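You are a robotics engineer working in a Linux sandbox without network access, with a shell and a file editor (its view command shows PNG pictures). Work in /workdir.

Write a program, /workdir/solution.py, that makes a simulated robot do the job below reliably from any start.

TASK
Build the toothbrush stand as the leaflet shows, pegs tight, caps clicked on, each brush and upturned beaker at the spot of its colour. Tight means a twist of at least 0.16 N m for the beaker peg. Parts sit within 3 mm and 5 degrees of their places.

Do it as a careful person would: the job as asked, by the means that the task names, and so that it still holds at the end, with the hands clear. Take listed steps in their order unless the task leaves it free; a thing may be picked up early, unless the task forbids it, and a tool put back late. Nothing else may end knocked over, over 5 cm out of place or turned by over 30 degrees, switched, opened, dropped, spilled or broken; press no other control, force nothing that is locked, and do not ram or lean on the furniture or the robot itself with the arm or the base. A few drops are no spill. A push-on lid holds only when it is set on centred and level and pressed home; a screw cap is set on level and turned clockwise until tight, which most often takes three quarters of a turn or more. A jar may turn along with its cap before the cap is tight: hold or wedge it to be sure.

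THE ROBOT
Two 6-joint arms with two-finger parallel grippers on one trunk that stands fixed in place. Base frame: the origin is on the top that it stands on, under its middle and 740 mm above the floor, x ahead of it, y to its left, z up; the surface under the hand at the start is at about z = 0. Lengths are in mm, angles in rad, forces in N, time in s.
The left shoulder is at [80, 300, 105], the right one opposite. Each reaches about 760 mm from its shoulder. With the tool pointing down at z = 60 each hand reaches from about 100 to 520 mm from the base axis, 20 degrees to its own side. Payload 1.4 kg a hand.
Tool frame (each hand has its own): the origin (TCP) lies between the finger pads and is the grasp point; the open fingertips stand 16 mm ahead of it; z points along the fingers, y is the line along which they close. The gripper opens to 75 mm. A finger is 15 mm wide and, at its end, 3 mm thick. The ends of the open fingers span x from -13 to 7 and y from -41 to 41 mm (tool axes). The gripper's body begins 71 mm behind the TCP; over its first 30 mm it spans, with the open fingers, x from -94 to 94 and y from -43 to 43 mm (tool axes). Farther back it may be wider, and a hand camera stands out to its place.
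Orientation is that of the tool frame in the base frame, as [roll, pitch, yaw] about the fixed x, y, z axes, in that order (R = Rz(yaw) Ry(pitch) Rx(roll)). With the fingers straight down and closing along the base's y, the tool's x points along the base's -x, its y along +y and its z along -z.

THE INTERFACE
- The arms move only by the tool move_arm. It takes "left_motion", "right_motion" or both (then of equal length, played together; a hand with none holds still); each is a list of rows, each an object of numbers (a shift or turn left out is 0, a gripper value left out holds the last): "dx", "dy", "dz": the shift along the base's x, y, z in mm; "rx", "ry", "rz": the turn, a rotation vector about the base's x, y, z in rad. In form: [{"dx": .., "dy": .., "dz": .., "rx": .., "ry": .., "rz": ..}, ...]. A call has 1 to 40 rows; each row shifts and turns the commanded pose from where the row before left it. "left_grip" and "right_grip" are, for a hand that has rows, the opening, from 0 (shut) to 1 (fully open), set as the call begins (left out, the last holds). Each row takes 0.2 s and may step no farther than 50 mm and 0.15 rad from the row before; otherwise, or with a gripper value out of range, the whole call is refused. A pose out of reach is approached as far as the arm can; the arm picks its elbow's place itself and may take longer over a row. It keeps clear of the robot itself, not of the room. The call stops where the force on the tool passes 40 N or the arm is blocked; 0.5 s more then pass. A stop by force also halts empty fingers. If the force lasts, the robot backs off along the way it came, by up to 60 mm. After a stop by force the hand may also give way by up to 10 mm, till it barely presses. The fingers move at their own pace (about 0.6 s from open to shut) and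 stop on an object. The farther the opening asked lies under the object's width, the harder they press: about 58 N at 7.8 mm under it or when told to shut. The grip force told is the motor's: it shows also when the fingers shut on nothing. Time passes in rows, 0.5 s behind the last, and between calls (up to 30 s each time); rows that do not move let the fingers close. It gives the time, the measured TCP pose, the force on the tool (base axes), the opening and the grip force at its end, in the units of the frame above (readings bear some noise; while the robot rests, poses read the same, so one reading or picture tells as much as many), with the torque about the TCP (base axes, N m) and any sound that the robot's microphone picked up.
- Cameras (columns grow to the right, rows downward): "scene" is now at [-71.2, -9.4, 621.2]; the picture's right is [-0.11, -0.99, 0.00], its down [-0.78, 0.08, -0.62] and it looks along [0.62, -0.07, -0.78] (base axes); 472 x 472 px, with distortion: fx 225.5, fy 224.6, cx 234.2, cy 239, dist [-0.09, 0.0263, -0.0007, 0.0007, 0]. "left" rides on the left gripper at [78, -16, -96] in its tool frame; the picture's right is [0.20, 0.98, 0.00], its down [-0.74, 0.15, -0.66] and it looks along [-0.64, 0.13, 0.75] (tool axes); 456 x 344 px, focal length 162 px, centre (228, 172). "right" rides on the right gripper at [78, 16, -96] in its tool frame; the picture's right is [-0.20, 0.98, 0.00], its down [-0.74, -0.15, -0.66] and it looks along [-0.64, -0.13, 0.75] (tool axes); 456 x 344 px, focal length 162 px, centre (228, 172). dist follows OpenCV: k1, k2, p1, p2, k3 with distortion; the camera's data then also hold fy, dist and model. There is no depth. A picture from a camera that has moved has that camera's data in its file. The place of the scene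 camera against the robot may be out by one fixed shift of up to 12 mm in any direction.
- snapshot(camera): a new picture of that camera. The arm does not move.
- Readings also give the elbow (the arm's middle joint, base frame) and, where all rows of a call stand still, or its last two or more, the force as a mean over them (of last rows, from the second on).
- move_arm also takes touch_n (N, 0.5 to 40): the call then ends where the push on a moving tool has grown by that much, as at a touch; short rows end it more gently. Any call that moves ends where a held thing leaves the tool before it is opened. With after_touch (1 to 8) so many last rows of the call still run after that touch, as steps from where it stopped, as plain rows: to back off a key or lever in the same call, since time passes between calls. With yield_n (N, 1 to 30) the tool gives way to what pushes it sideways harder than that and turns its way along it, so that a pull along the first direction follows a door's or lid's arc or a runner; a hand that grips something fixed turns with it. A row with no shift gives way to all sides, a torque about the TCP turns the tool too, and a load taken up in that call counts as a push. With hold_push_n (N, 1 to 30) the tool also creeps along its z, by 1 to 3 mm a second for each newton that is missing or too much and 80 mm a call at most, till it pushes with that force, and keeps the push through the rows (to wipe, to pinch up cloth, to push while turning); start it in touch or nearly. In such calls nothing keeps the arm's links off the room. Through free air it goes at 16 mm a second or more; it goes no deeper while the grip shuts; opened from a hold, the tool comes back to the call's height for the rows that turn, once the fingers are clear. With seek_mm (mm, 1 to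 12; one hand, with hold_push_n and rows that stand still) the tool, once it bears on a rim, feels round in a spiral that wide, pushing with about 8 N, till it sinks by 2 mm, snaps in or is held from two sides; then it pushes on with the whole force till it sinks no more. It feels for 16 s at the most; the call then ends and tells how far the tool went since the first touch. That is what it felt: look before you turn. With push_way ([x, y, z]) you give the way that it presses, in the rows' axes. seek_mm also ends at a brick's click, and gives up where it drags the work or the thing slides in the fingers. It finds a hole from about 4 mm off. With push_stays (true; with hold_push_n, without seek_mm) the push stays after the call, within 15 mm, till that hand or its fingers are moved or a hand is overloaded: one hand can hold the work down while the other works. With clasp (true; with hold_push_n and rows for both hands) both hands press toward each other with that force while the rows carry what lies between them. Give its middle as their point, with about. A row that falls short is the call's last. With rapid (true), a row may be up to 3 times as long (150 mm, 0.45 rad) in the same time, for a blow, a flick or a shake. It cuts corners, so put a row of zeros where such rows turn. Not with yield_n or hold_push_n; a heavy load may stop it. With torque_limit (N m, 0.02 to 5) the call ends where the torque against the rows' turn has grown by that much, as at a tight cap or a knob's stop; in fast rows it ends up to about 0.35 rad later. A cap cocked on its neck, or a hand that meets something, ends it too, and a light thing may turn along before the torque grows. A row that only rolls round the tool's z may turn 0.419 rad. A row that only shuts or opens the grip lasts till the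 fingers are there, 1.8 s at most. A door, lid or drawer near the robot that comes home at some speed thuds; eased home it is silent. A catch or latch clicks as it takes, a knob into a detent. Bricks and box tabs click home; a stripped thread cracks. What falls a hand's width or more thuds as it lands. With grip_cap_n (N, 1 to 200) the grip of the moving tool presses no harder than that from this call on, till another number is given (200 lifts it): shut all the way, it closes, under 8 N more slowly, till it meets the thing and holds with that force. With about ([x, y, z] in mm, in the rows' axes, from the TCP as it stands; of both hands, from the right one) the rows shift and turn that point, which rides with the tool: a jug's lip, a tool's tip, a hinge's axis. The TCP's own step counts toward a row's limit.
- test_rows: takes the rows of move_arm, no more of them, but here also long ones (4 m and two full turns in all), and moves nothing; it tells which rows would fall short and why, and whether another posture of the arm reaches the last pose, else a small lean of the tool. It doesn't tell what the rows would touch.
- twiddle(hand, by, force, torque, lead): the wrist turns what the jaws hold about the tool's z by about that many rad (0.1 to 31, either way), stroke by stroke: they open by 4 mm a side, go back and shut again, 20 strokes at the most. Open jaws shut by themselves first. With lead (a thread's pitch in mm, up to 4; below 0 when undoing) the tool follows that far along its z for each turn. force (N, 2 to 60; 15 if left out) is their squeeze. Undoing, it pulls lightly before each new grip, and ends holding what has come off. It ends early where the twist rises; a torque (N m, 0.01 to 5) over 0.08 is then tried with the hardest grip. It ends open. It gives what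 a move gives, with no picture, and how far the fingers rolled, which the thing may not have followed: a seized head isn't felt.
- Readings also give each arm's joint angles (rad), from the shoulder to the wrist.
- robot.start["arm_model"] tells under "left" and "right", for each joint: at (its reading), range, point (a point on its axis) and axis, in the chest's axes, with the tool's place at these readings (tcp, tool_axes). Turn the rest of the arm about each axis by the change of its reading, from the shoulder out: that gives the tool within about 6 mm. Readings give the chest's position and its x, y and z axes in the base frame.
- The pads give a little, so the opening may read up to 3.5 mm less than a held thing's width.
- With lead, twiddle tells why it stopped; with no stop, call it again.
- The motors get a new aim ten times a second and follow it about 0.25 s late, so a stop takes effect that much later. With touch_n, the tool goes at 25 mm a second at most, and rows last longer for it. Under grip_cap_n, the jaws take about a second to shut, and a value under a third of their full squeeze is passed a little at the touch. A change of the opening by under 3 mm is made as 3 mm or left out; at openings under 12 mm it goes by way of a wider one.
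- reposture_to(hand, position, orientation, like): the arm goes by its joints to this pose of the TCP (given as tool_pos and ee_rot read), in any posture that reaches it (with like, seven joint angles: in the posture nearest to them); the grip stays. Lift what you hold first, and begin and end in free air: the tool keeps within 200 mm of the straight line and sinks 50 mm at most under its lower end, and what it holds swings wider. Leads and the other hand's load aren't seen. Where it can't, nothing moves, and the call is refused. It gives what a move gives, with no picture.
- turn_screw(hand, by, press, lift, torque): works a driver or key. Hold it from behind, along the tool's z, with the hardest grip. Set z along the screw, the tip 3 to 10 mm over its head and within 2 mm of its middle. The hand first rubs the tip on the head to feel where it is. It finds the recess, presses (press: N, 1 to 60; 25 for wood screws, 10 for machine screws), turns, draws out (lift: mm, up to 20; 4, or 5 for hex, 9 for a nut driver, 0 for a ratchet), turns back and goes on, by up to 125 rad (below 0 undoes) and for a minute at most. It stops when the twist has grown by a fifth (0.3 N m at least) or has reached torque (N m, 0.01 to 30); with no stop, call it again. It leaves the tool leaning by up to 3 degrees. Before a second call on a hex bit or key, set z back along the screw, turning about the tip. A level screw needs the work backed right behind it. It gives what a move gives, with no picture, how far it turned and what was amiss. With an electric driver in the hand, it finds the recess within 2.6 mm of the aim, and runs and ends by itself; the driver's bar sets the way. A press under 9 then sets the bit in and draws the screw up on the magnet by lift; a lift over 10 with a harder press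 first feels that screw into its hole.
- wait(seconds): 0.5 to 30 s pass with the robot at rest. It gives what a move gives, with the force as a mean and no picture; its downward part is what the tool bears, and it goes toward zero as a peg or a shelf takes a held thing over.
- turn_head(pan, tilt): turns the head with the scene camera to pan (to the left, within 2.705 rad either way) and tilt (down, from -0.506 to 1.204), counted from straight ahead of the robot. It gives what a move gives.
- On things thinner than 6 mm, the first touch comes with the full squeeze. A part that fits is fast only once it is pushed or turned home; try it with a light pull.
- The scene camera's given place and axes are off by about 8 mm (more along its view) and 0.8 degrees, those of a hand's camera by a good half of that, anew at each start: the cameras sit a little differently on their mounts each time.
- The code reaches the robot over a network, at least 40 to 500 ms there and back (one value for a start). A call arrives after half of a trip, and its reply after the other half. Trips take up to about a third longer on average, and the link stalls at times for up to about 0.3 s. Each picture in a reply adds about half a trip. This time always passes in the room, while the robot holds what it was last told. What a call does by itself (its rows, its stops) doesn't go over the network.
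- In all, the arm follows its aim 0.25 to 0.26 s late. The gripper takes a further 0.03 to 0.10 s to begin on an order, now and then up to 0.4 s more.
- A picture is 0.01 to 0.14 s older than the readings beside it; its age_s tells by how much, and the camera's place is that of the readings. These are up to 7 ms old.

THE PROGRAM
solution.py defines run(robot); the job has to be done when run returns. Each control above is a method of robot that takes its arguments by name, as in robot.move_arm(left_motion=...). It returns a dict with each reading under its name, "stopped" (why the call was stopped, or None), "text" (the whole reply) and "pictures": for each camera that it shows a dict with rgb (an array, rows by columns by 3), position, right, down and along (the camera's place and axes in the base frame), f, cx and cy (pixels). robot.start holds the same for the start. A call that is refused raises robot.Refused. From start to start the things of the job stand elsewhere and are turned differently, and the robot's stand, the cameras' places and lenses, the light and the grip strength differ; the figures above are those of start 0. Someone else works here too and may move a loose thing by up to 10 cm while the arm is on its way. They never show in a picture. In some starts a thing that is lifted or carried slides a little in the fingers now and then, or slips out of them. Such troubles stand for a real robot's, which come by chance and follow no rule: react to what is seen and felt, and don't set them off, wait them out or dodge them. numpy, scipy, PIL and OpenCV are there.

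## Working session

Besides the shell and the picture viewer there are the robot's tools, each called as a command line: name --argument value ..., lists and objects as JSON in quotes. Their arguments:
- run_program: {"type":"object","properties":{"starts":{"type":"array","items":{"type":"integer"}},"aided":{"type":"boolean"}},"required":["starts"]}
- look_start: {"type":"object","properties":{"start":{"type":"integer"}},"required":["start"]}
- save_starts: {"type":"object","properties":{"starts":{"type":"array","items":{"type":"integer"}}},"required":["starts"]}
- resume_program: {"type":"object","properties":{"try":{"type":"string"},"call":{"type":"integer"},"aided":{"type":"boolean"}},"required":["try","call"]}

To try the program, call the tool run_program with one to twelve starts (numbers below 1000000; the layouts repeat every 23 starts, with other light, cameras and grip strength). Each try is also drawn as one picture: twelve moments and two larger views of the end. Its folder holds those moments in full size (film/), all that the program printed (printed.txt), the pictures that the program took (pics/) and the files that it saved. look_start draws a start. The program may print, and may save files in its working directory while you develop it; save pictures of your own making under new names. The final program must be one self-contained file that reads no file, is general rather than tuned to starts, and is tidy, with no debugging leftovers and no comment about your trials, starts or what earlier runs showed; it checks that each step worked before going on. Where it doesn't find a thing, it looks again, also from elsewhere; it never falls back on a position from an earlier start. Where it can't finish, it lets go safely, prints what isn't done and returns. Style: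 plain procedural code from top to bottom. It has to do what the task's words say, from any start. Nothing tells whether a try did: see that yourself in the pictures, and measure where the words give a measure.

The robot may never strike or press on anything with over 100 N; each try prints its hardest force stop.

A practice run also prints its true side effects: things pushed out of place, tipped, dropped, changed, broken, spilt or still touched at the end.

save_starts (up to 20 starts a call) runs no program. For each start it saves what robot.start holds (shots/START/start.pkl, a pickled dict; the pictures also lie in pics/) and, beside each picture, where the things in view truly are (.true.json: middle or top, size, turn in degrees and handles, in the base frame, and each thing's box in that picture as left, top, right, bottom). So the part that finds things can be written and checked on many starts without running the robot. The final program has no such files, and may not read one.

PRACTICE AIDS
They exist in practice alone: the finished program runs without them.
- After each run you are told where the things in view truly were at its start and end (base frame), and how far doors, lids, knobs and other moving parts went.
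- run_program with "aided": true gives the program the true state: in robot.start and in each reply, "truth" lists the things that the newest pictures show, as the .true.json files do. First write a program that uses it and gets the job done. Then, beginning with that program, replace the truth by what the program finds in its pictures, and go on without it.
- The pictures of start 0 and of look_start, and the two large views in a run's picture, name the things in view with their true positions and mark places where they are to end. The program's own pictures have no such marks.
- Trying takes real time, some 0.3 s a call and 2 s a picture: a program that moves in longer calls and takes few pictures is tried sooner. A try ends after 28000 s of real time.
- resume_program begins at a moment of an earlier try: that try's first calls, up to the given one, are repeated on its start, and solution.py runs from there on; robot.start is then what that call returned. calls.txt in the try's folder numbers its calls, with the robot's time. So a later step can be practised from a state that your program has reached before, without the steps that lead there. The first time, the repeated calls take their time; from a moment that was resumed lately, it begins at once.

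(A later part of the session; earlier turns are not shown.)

View /workdir/v/a.png

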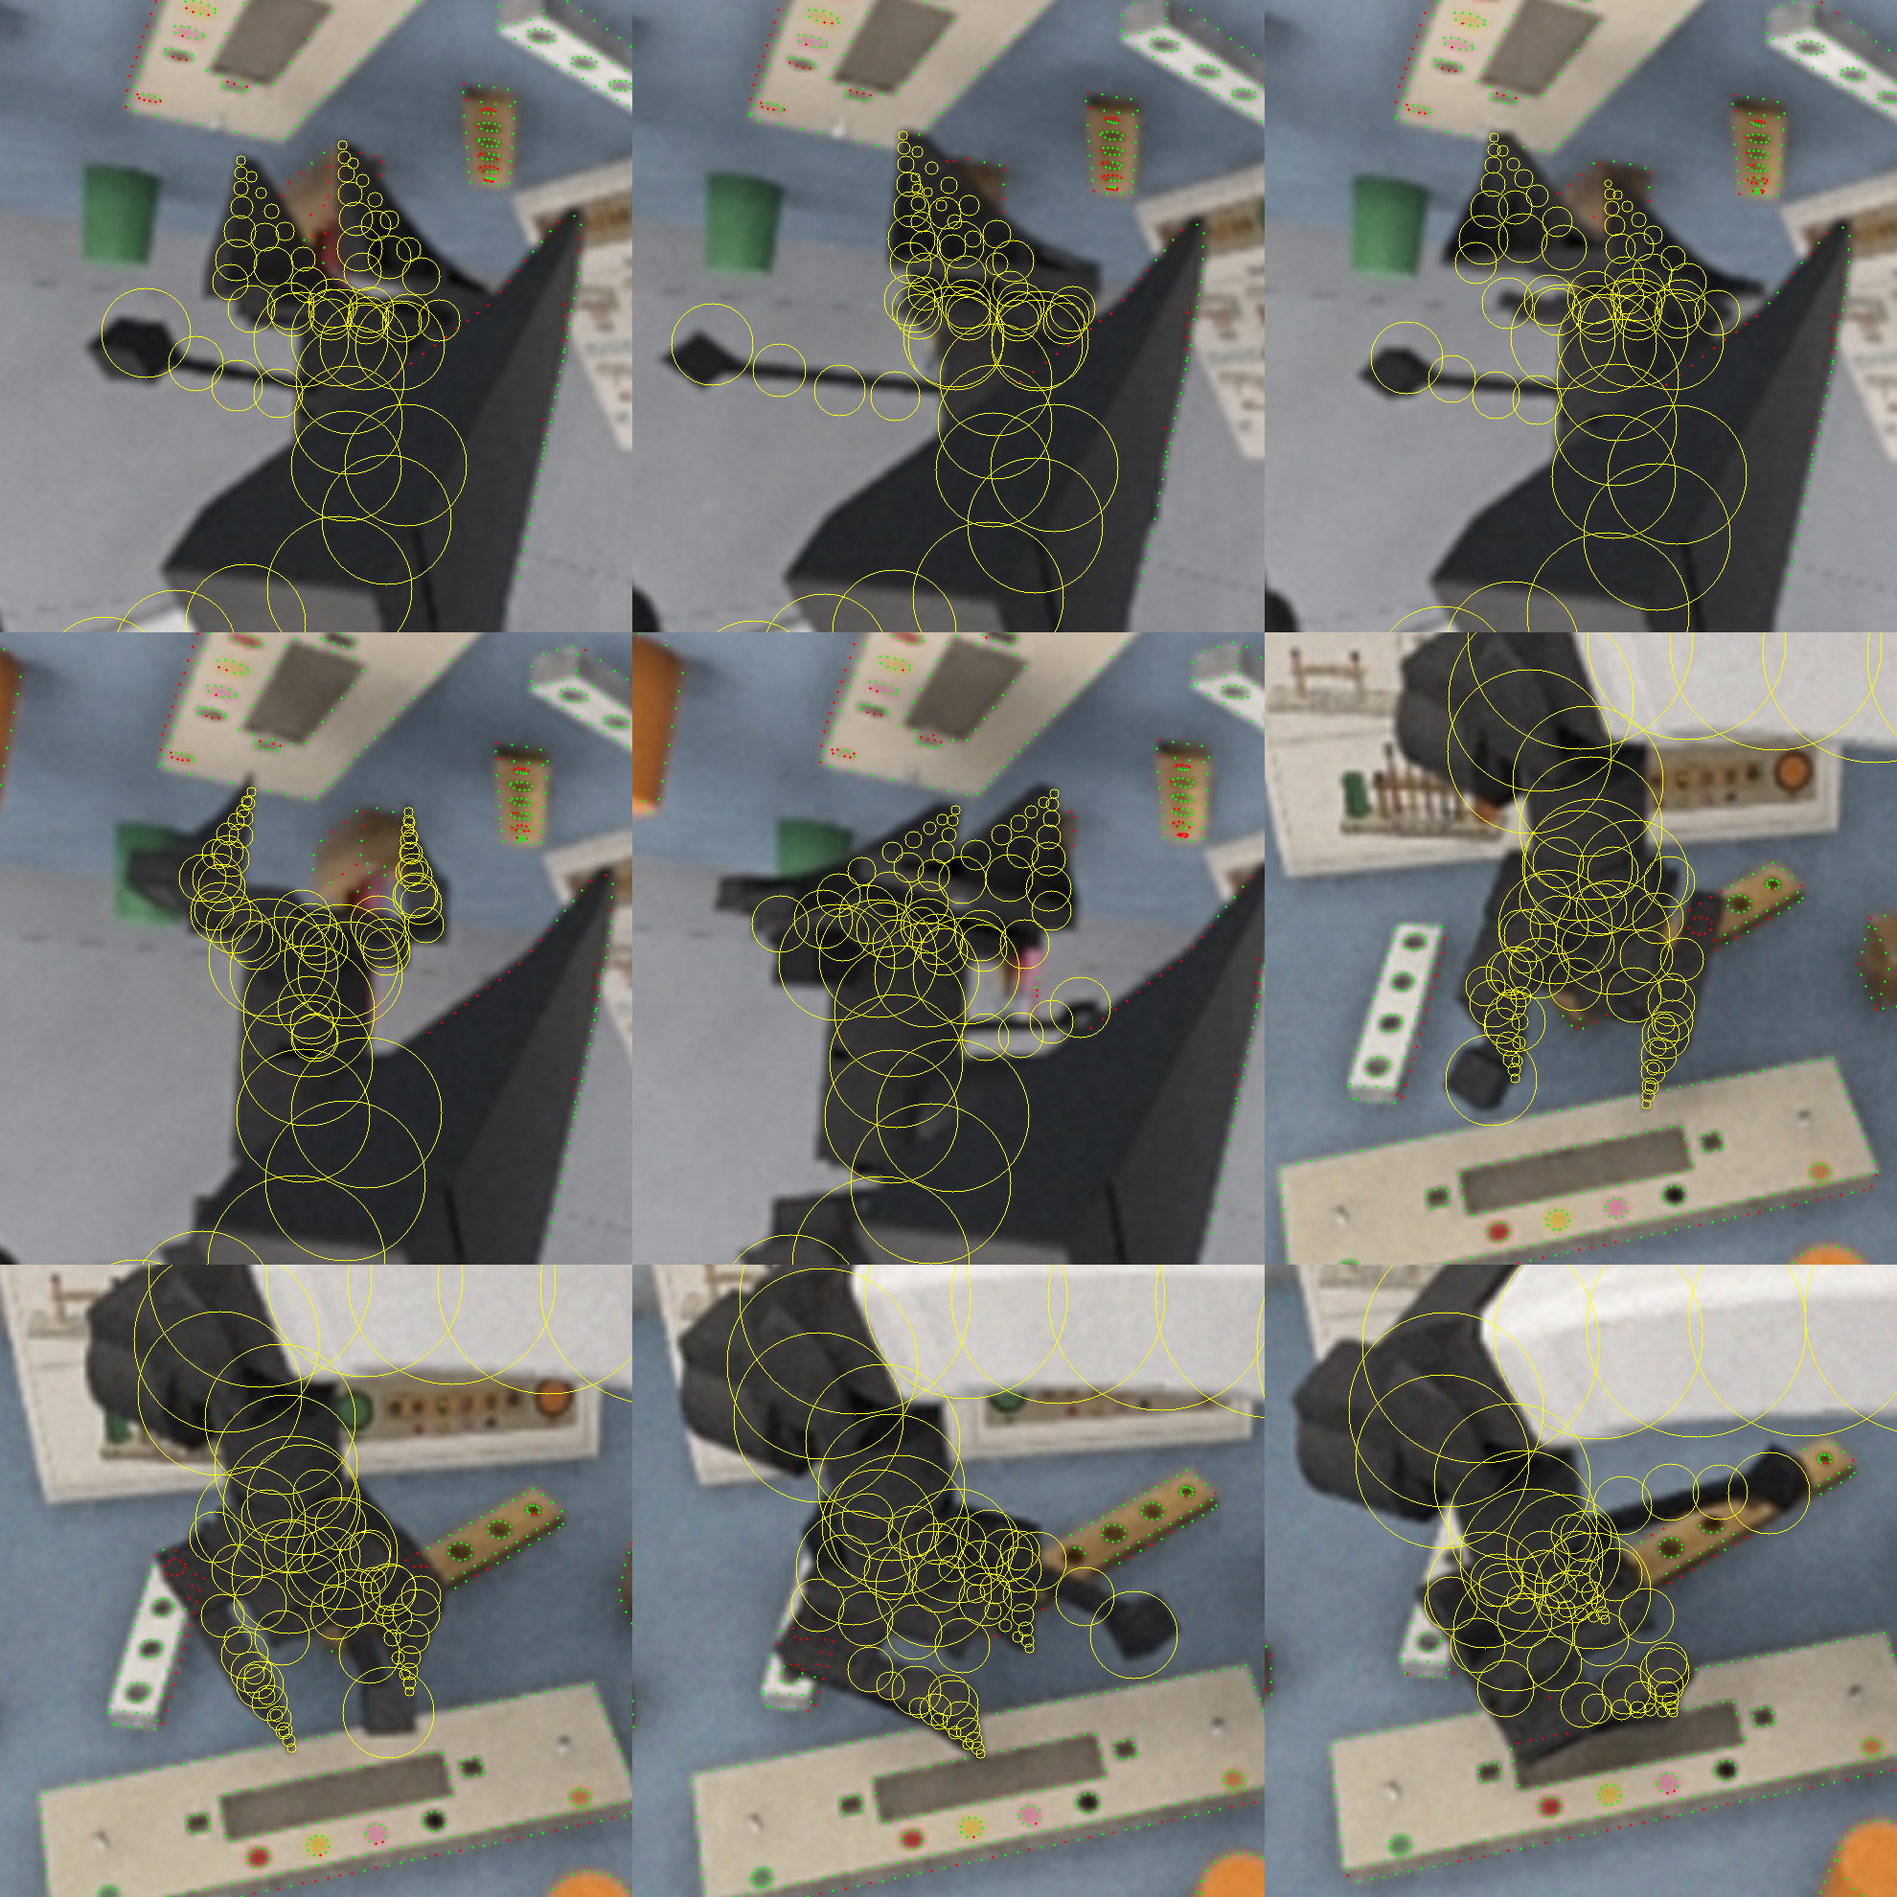

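View /workdir/v/b.png

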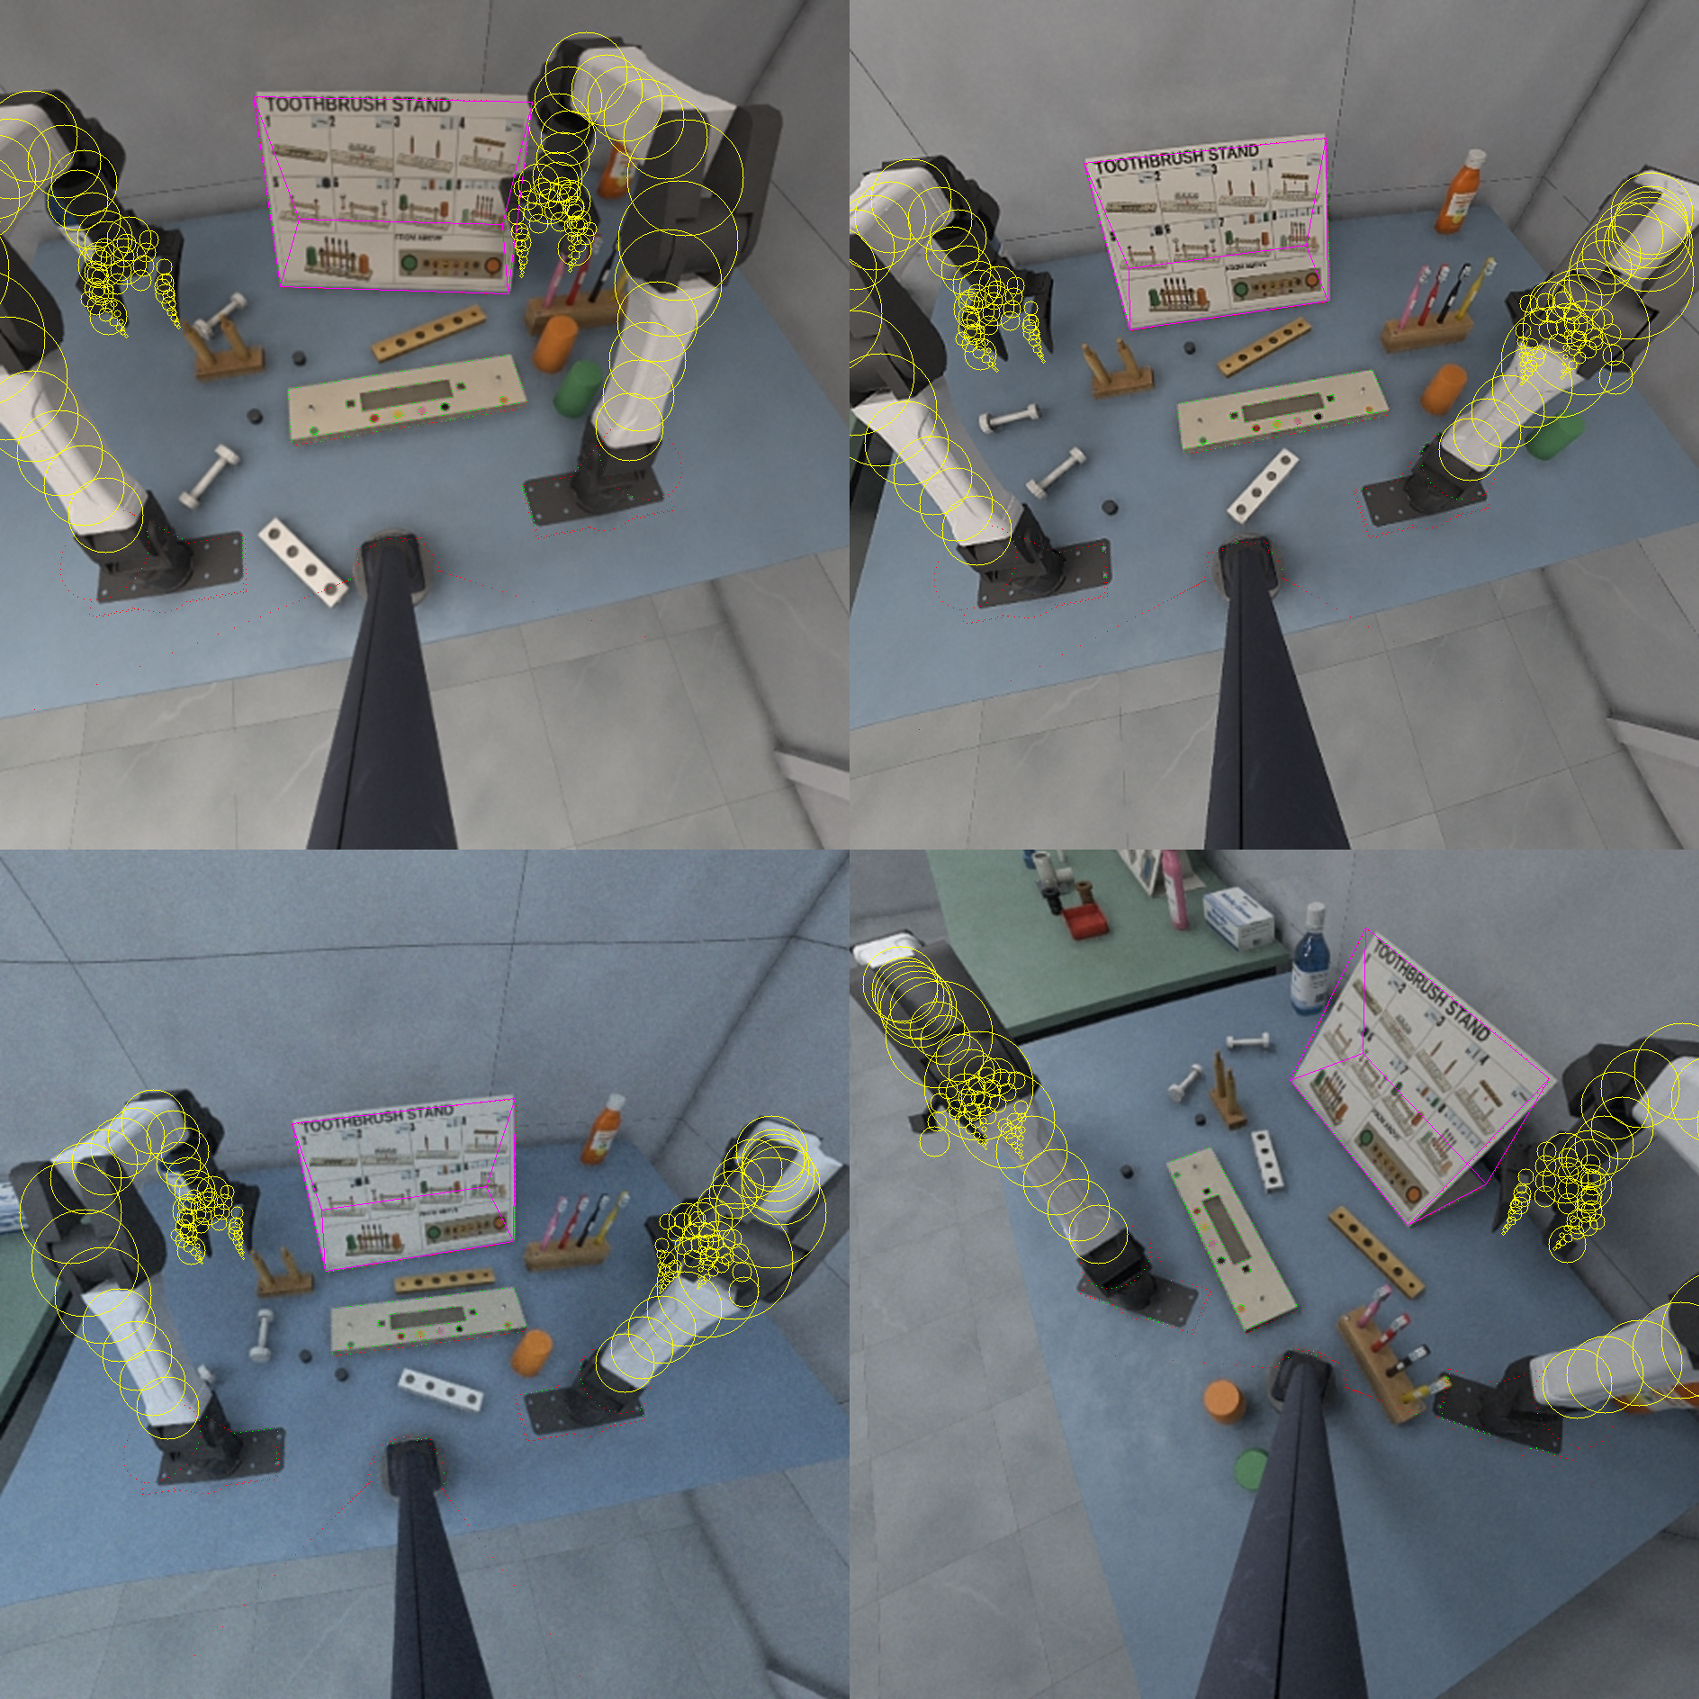

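```bash
cd /workdir; python3 - <<'E'
import re
s=open('src/c_arm.py').read()
a=s.index('LINK_BALLS =');b=s.index('# Cuts through')
s=s[:a]+'''LINK_BALLS = [(1, 0, 0, z, 41) for z in (40, 85, 130, 175)] + [(1, 0, 0, 215, 50)] \\
    + [(2, x, y, z, 46) for x, z in ((0, 0), (-55, 25)) for y in (-22, 22)] \\
    + [(2, -60, 0, z, 39) for z in (75, 115, 155, 195)] \\
    + [(3, 0, 0, 0, 44), (3, -35, 0, 30, 38), (3, -52, 0, 73, 40)]
HAND_BALLS = [(-44, 0, z, 35) for z in (-168, -140, -115)] + [(x, y, -88, 25) for x in (-68, -20) for y in (-18, 18)] \\
    + [(x, y, -76, 14) for x in (-82, -44, -4) for y in (-32, 32)]
CAMERA_BALLS = [(86, 17, -104, 21), (58, 12, -110, 13), (32, 8, -113, 13), (6, 4, -116, 13)]
FINGER_BALLS = [(2, 1.5, 13, 3), (3, 2, 7, 4), (-4, 2, 7, 4), (2, 2.5, -1, 5), (-10, 2.5, -1, 5)] \\
    + [(x, 3, -12, 6.5) for x in (1, -10, -21)] + [(x, 5, -26, 9) for x in (-1, -18, -35)] \\
    + [(x, 8, -42, 12) for x in (-3, -28, -53)] + [(x, 12, -59, 14) for x in (-3, -30, -58, -85)]
'''+s[b:]
s=s.replace("(-35, 8.5, -39.4, 13.7), (-62, 9, -70, 28)]","(-35, 8.5, -39.4, 13.7), (-58, 9, -90, 30)]").replace("box(-42, 0, -101, -62, 104, 96, \"blind\")","box(-42, 0, -101, -58, 104, 130, \"blind\")")
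open('src/c_arm.py','w').write(s)
s=open('src/b_parts.py').read()
s=s.replace("(x, 39, 265)","(x, 22, 265)")
open('src/b_parts.py','w').write(s)
E
cat > dev/t4.py <<'E'
from h import *
from scipy.optimize import minimize
D=[]
for s in (3,7,9,11,13,15,19,22,16,5):
    m=load();st=pickle.load(open(f'shots/{s}/start.pkl','rb'));m.set_up(m.Bag(start=st));W=m.world
    v=m.view_of('scene',st['pictures']['scene']);E=m.eye_of(v)[0]
    g=np.stack(np.meshgrid(np.arange(100,380,1.),np.arange(380,472,6.)),-1).reshape(-1,2)
    D.append((E,m.rays_of(v,g),v.colours[g[:,1].astype(int),g[:,0].astype(int),2]<-.45))
sq=np.array([(-1,-1,0),(1,-1,0),(1,1,0),(-1,1,0)])
def cost(p,show=False):
    t=m.Bag(solids=[m.loft(sq*p[0]+[p[1],0,50],sq*p[0]+[p[2],0,500])]);c=[]
    for E,r,d in D: c.append(((m.first_hits([(t,np.linalg.inv(E))],r)[1]>=0)!=d).mean())
    if show: print(np.array(c))
    return np.mean(c)
for w in (16,20,24):
  r=minimize(cost,[w,-10,-200],method='Nelder-Mead',options=dict(initial_simplex=[[w,-10,-200],[w+4,-10,-200],[w,10,-200],[w,-10,-160]],maxfev=120));print(r.x,r.fun);cost(r.x,True)
E
OMP_NUM_THREADS=1 python3 dev/t4.py; OMP_NUM_THREADS=1 python3 - <<'E'
import sys;sys.path.insert(0,'/workdir/dev')
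from h import *
import os;os.chdir('/workdir')
# hand-camera pictures in which the mast shows
ims=[]
for run in ('006_start0','006_start3'):
  for e in snaps(f'runs/{run}/log.pkl'):
    p=e[3]['pictures'][e[1]];d=np.array([-60,0,150])-p['position'];z=d@p['along']
    if z>0 and abs(d@p['right'])/z<1.1 and -1<d@p['down']/z<.4: ims.append(np.asarray(p['rgb']))
print(len(ims))
for s in (9,15,22): 
    st=pickle.load(open(f'shots/{s}/start.pkl','rb'));ims.append(np.asarray(st['pictures']['right']['rgb']))
mont(ims[-6:],3,'v/a.png')
E
```

```text
[  12.11   25.5  -151.66] 0.08160714285714285
[0.03 0.1  0.08 0.13 0.06 0.04 0.12 0.02 0.09 0.15]
[  12.03   18.14 -152.01] 0.08162946428571428
[0.03 0.1  0.07 0.13 0.06 0.03 0.12 0.02 0.09 0.15]
[  12.92  310.97 -179.92] 0.07854910714285715
[0.03 0.08 0.07 0.14 0.04 0.03 0.1  0.04 0.1  0.16]
0
```

```bash
cd /workdir; ls runs/007_start3 runs/007_start3/film; ls runs/*.png 2>/dev/null
```

```text
runs/007_start3:
calls.txt
film
film.png
log.pkl
pics
printed.txt
solution.py

runs/007_start3/film:
00_0s.png
01_19s.png
02_30s.png
03_45s.png
04_56s.png
05_74s.png
06_86s.png
07_108s.png
08_121s.png
09_139s.png
10_146s.png
11_165s.png
```

View /workdir/runs/007_start3/film.png

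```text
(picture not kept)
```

```bash
cd /workdir; cat > dev/t4.py <<'E'
from h import *
for s in (0,3,7,9,11,13,15,19,22,16,5):
    m=load();st=pickle.load(open(f'shots/{s}/start.pkl','rb'));m.set_up(m.Bag(start=st));W=m.world
    v=m.view_of('scene',st['pictures']['scene']);E=m.eye_of(v)[0]
    b=m.pixels_of(v,m.carry(np.linalg.inv(E),np.array([0,0,0.])));L=cv2.GaussianBlur(v.colours[...,2],(0,0),1);u=int(b[0]);e=[]
    for r in range(int(b[1])+28,470,2):
        g=np.gradient(L[r]);a=u-70+g[u-70:u].argmin();c=u+g[u:u+70].argmax();e.append([(a,r),(c,r)]);u=(a+c)//2
    if len(e)<10: continue
    R=m.unit(m.rays_of(v,np.array(e,float))@E[:3,:3].T);N=[]
    for k in(0,1):
        w=np.ones(len(R))
        for _ in range(8): n=np.linalg.svd(R[:,k]*w[:,None])[2][-1];w=1/np.hypot(1,R[:,k]@n/.003)
        N.append(n*np.sign(n[1]))
    d=np.cross(*N);d/=d[2];o=E[:3,3]
    print(s,'dir',d,'y of edges at (0,0,50)',[round(float((o@n-n[2]*50)/n[1]),1) for n in N],'at(-114,500)',[round(float((o@n-n[2]*500+n[0]*114)/n[1]),1) for n in N],'at(-160,500)',[round(float((o@n-n[2]*500+n[0]*160)/n[1]),1) for n in N])
E
OMP_NUM_THREADS=1 python3 dev/t4.py
```

```text
0 dir [-0.35 -0.01  1.  ] y of edges at (0,0,50) [15.9, -13.5] at(-114,500) [4.0, -15.8] at(-160,500) [10.3, -20.2]
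3 dir [-0.33  0.    1.  ] y of edges at (0,0,50) [21.2, -12.8] at(-114,500) [7.6, -14.0] at(-160,500) [26.9, -11.5]
7 dir [-0.88 -0.08  1.  ] y of edges at (0,0,50) [43.6, -26.9] at(-114,500) [3.1, -17.9] at(-160,500) [3.9, -25.2]
9 dir [-0.4  -0.04  1.  ] y of edges at (0,0,50) [15.5, -7.3] at(-114,500) [19.4, 8.9] at(-160,500) [4.7, -14.7]
11 dir [-0.35 -0.    1.  ] y of edges at (0,0,50) [33.5, -5.5] at(-114,500) [16.0, -6.5] at(-160,500) [33.5, -6.1]
13 dir [-0.35 -0.    1.  ] y of edges at (0,0,50) [30.7, -12.7] at(-114,500) [12.2, -13.6] at(-160,500) [30.9, -13.9]
15 dir [-0.37 -0.03  1.  ] y of edges at (0,0,50) [19.3, -8.0] at(-114,500) [17.5, 4.0] at(-160,500) [7.2, -18.4]
19 dir [-0.35 -0.01  1.  ] y of edges at (0,0,50) [15.2, -22.7] at(-114,500) [3.0, -17.6] at(-160,500) [13.0, -25.8]
22 dir [-0.37 -0.03  1.  ] y of edges at (0,0,50) [14.2, -13.7] at(-114,500) [12.7, -1.8] at(-160,500) [2.1, -24.2]
16 dir [-1.05 -0.07  1.  ] y of edges at (0,0,50) [45.4, -24.5] at(-114,500) [-2.7, -22.5] at(-160,500) [-0.7, -26.9]
5 dir [-0.35  0.01  1.  ] y of edges at (0,0,50) [3.4, -36.9] at(-114,500) [1.6, -22.8] at(-160,500) [6.6, -33.9]
```

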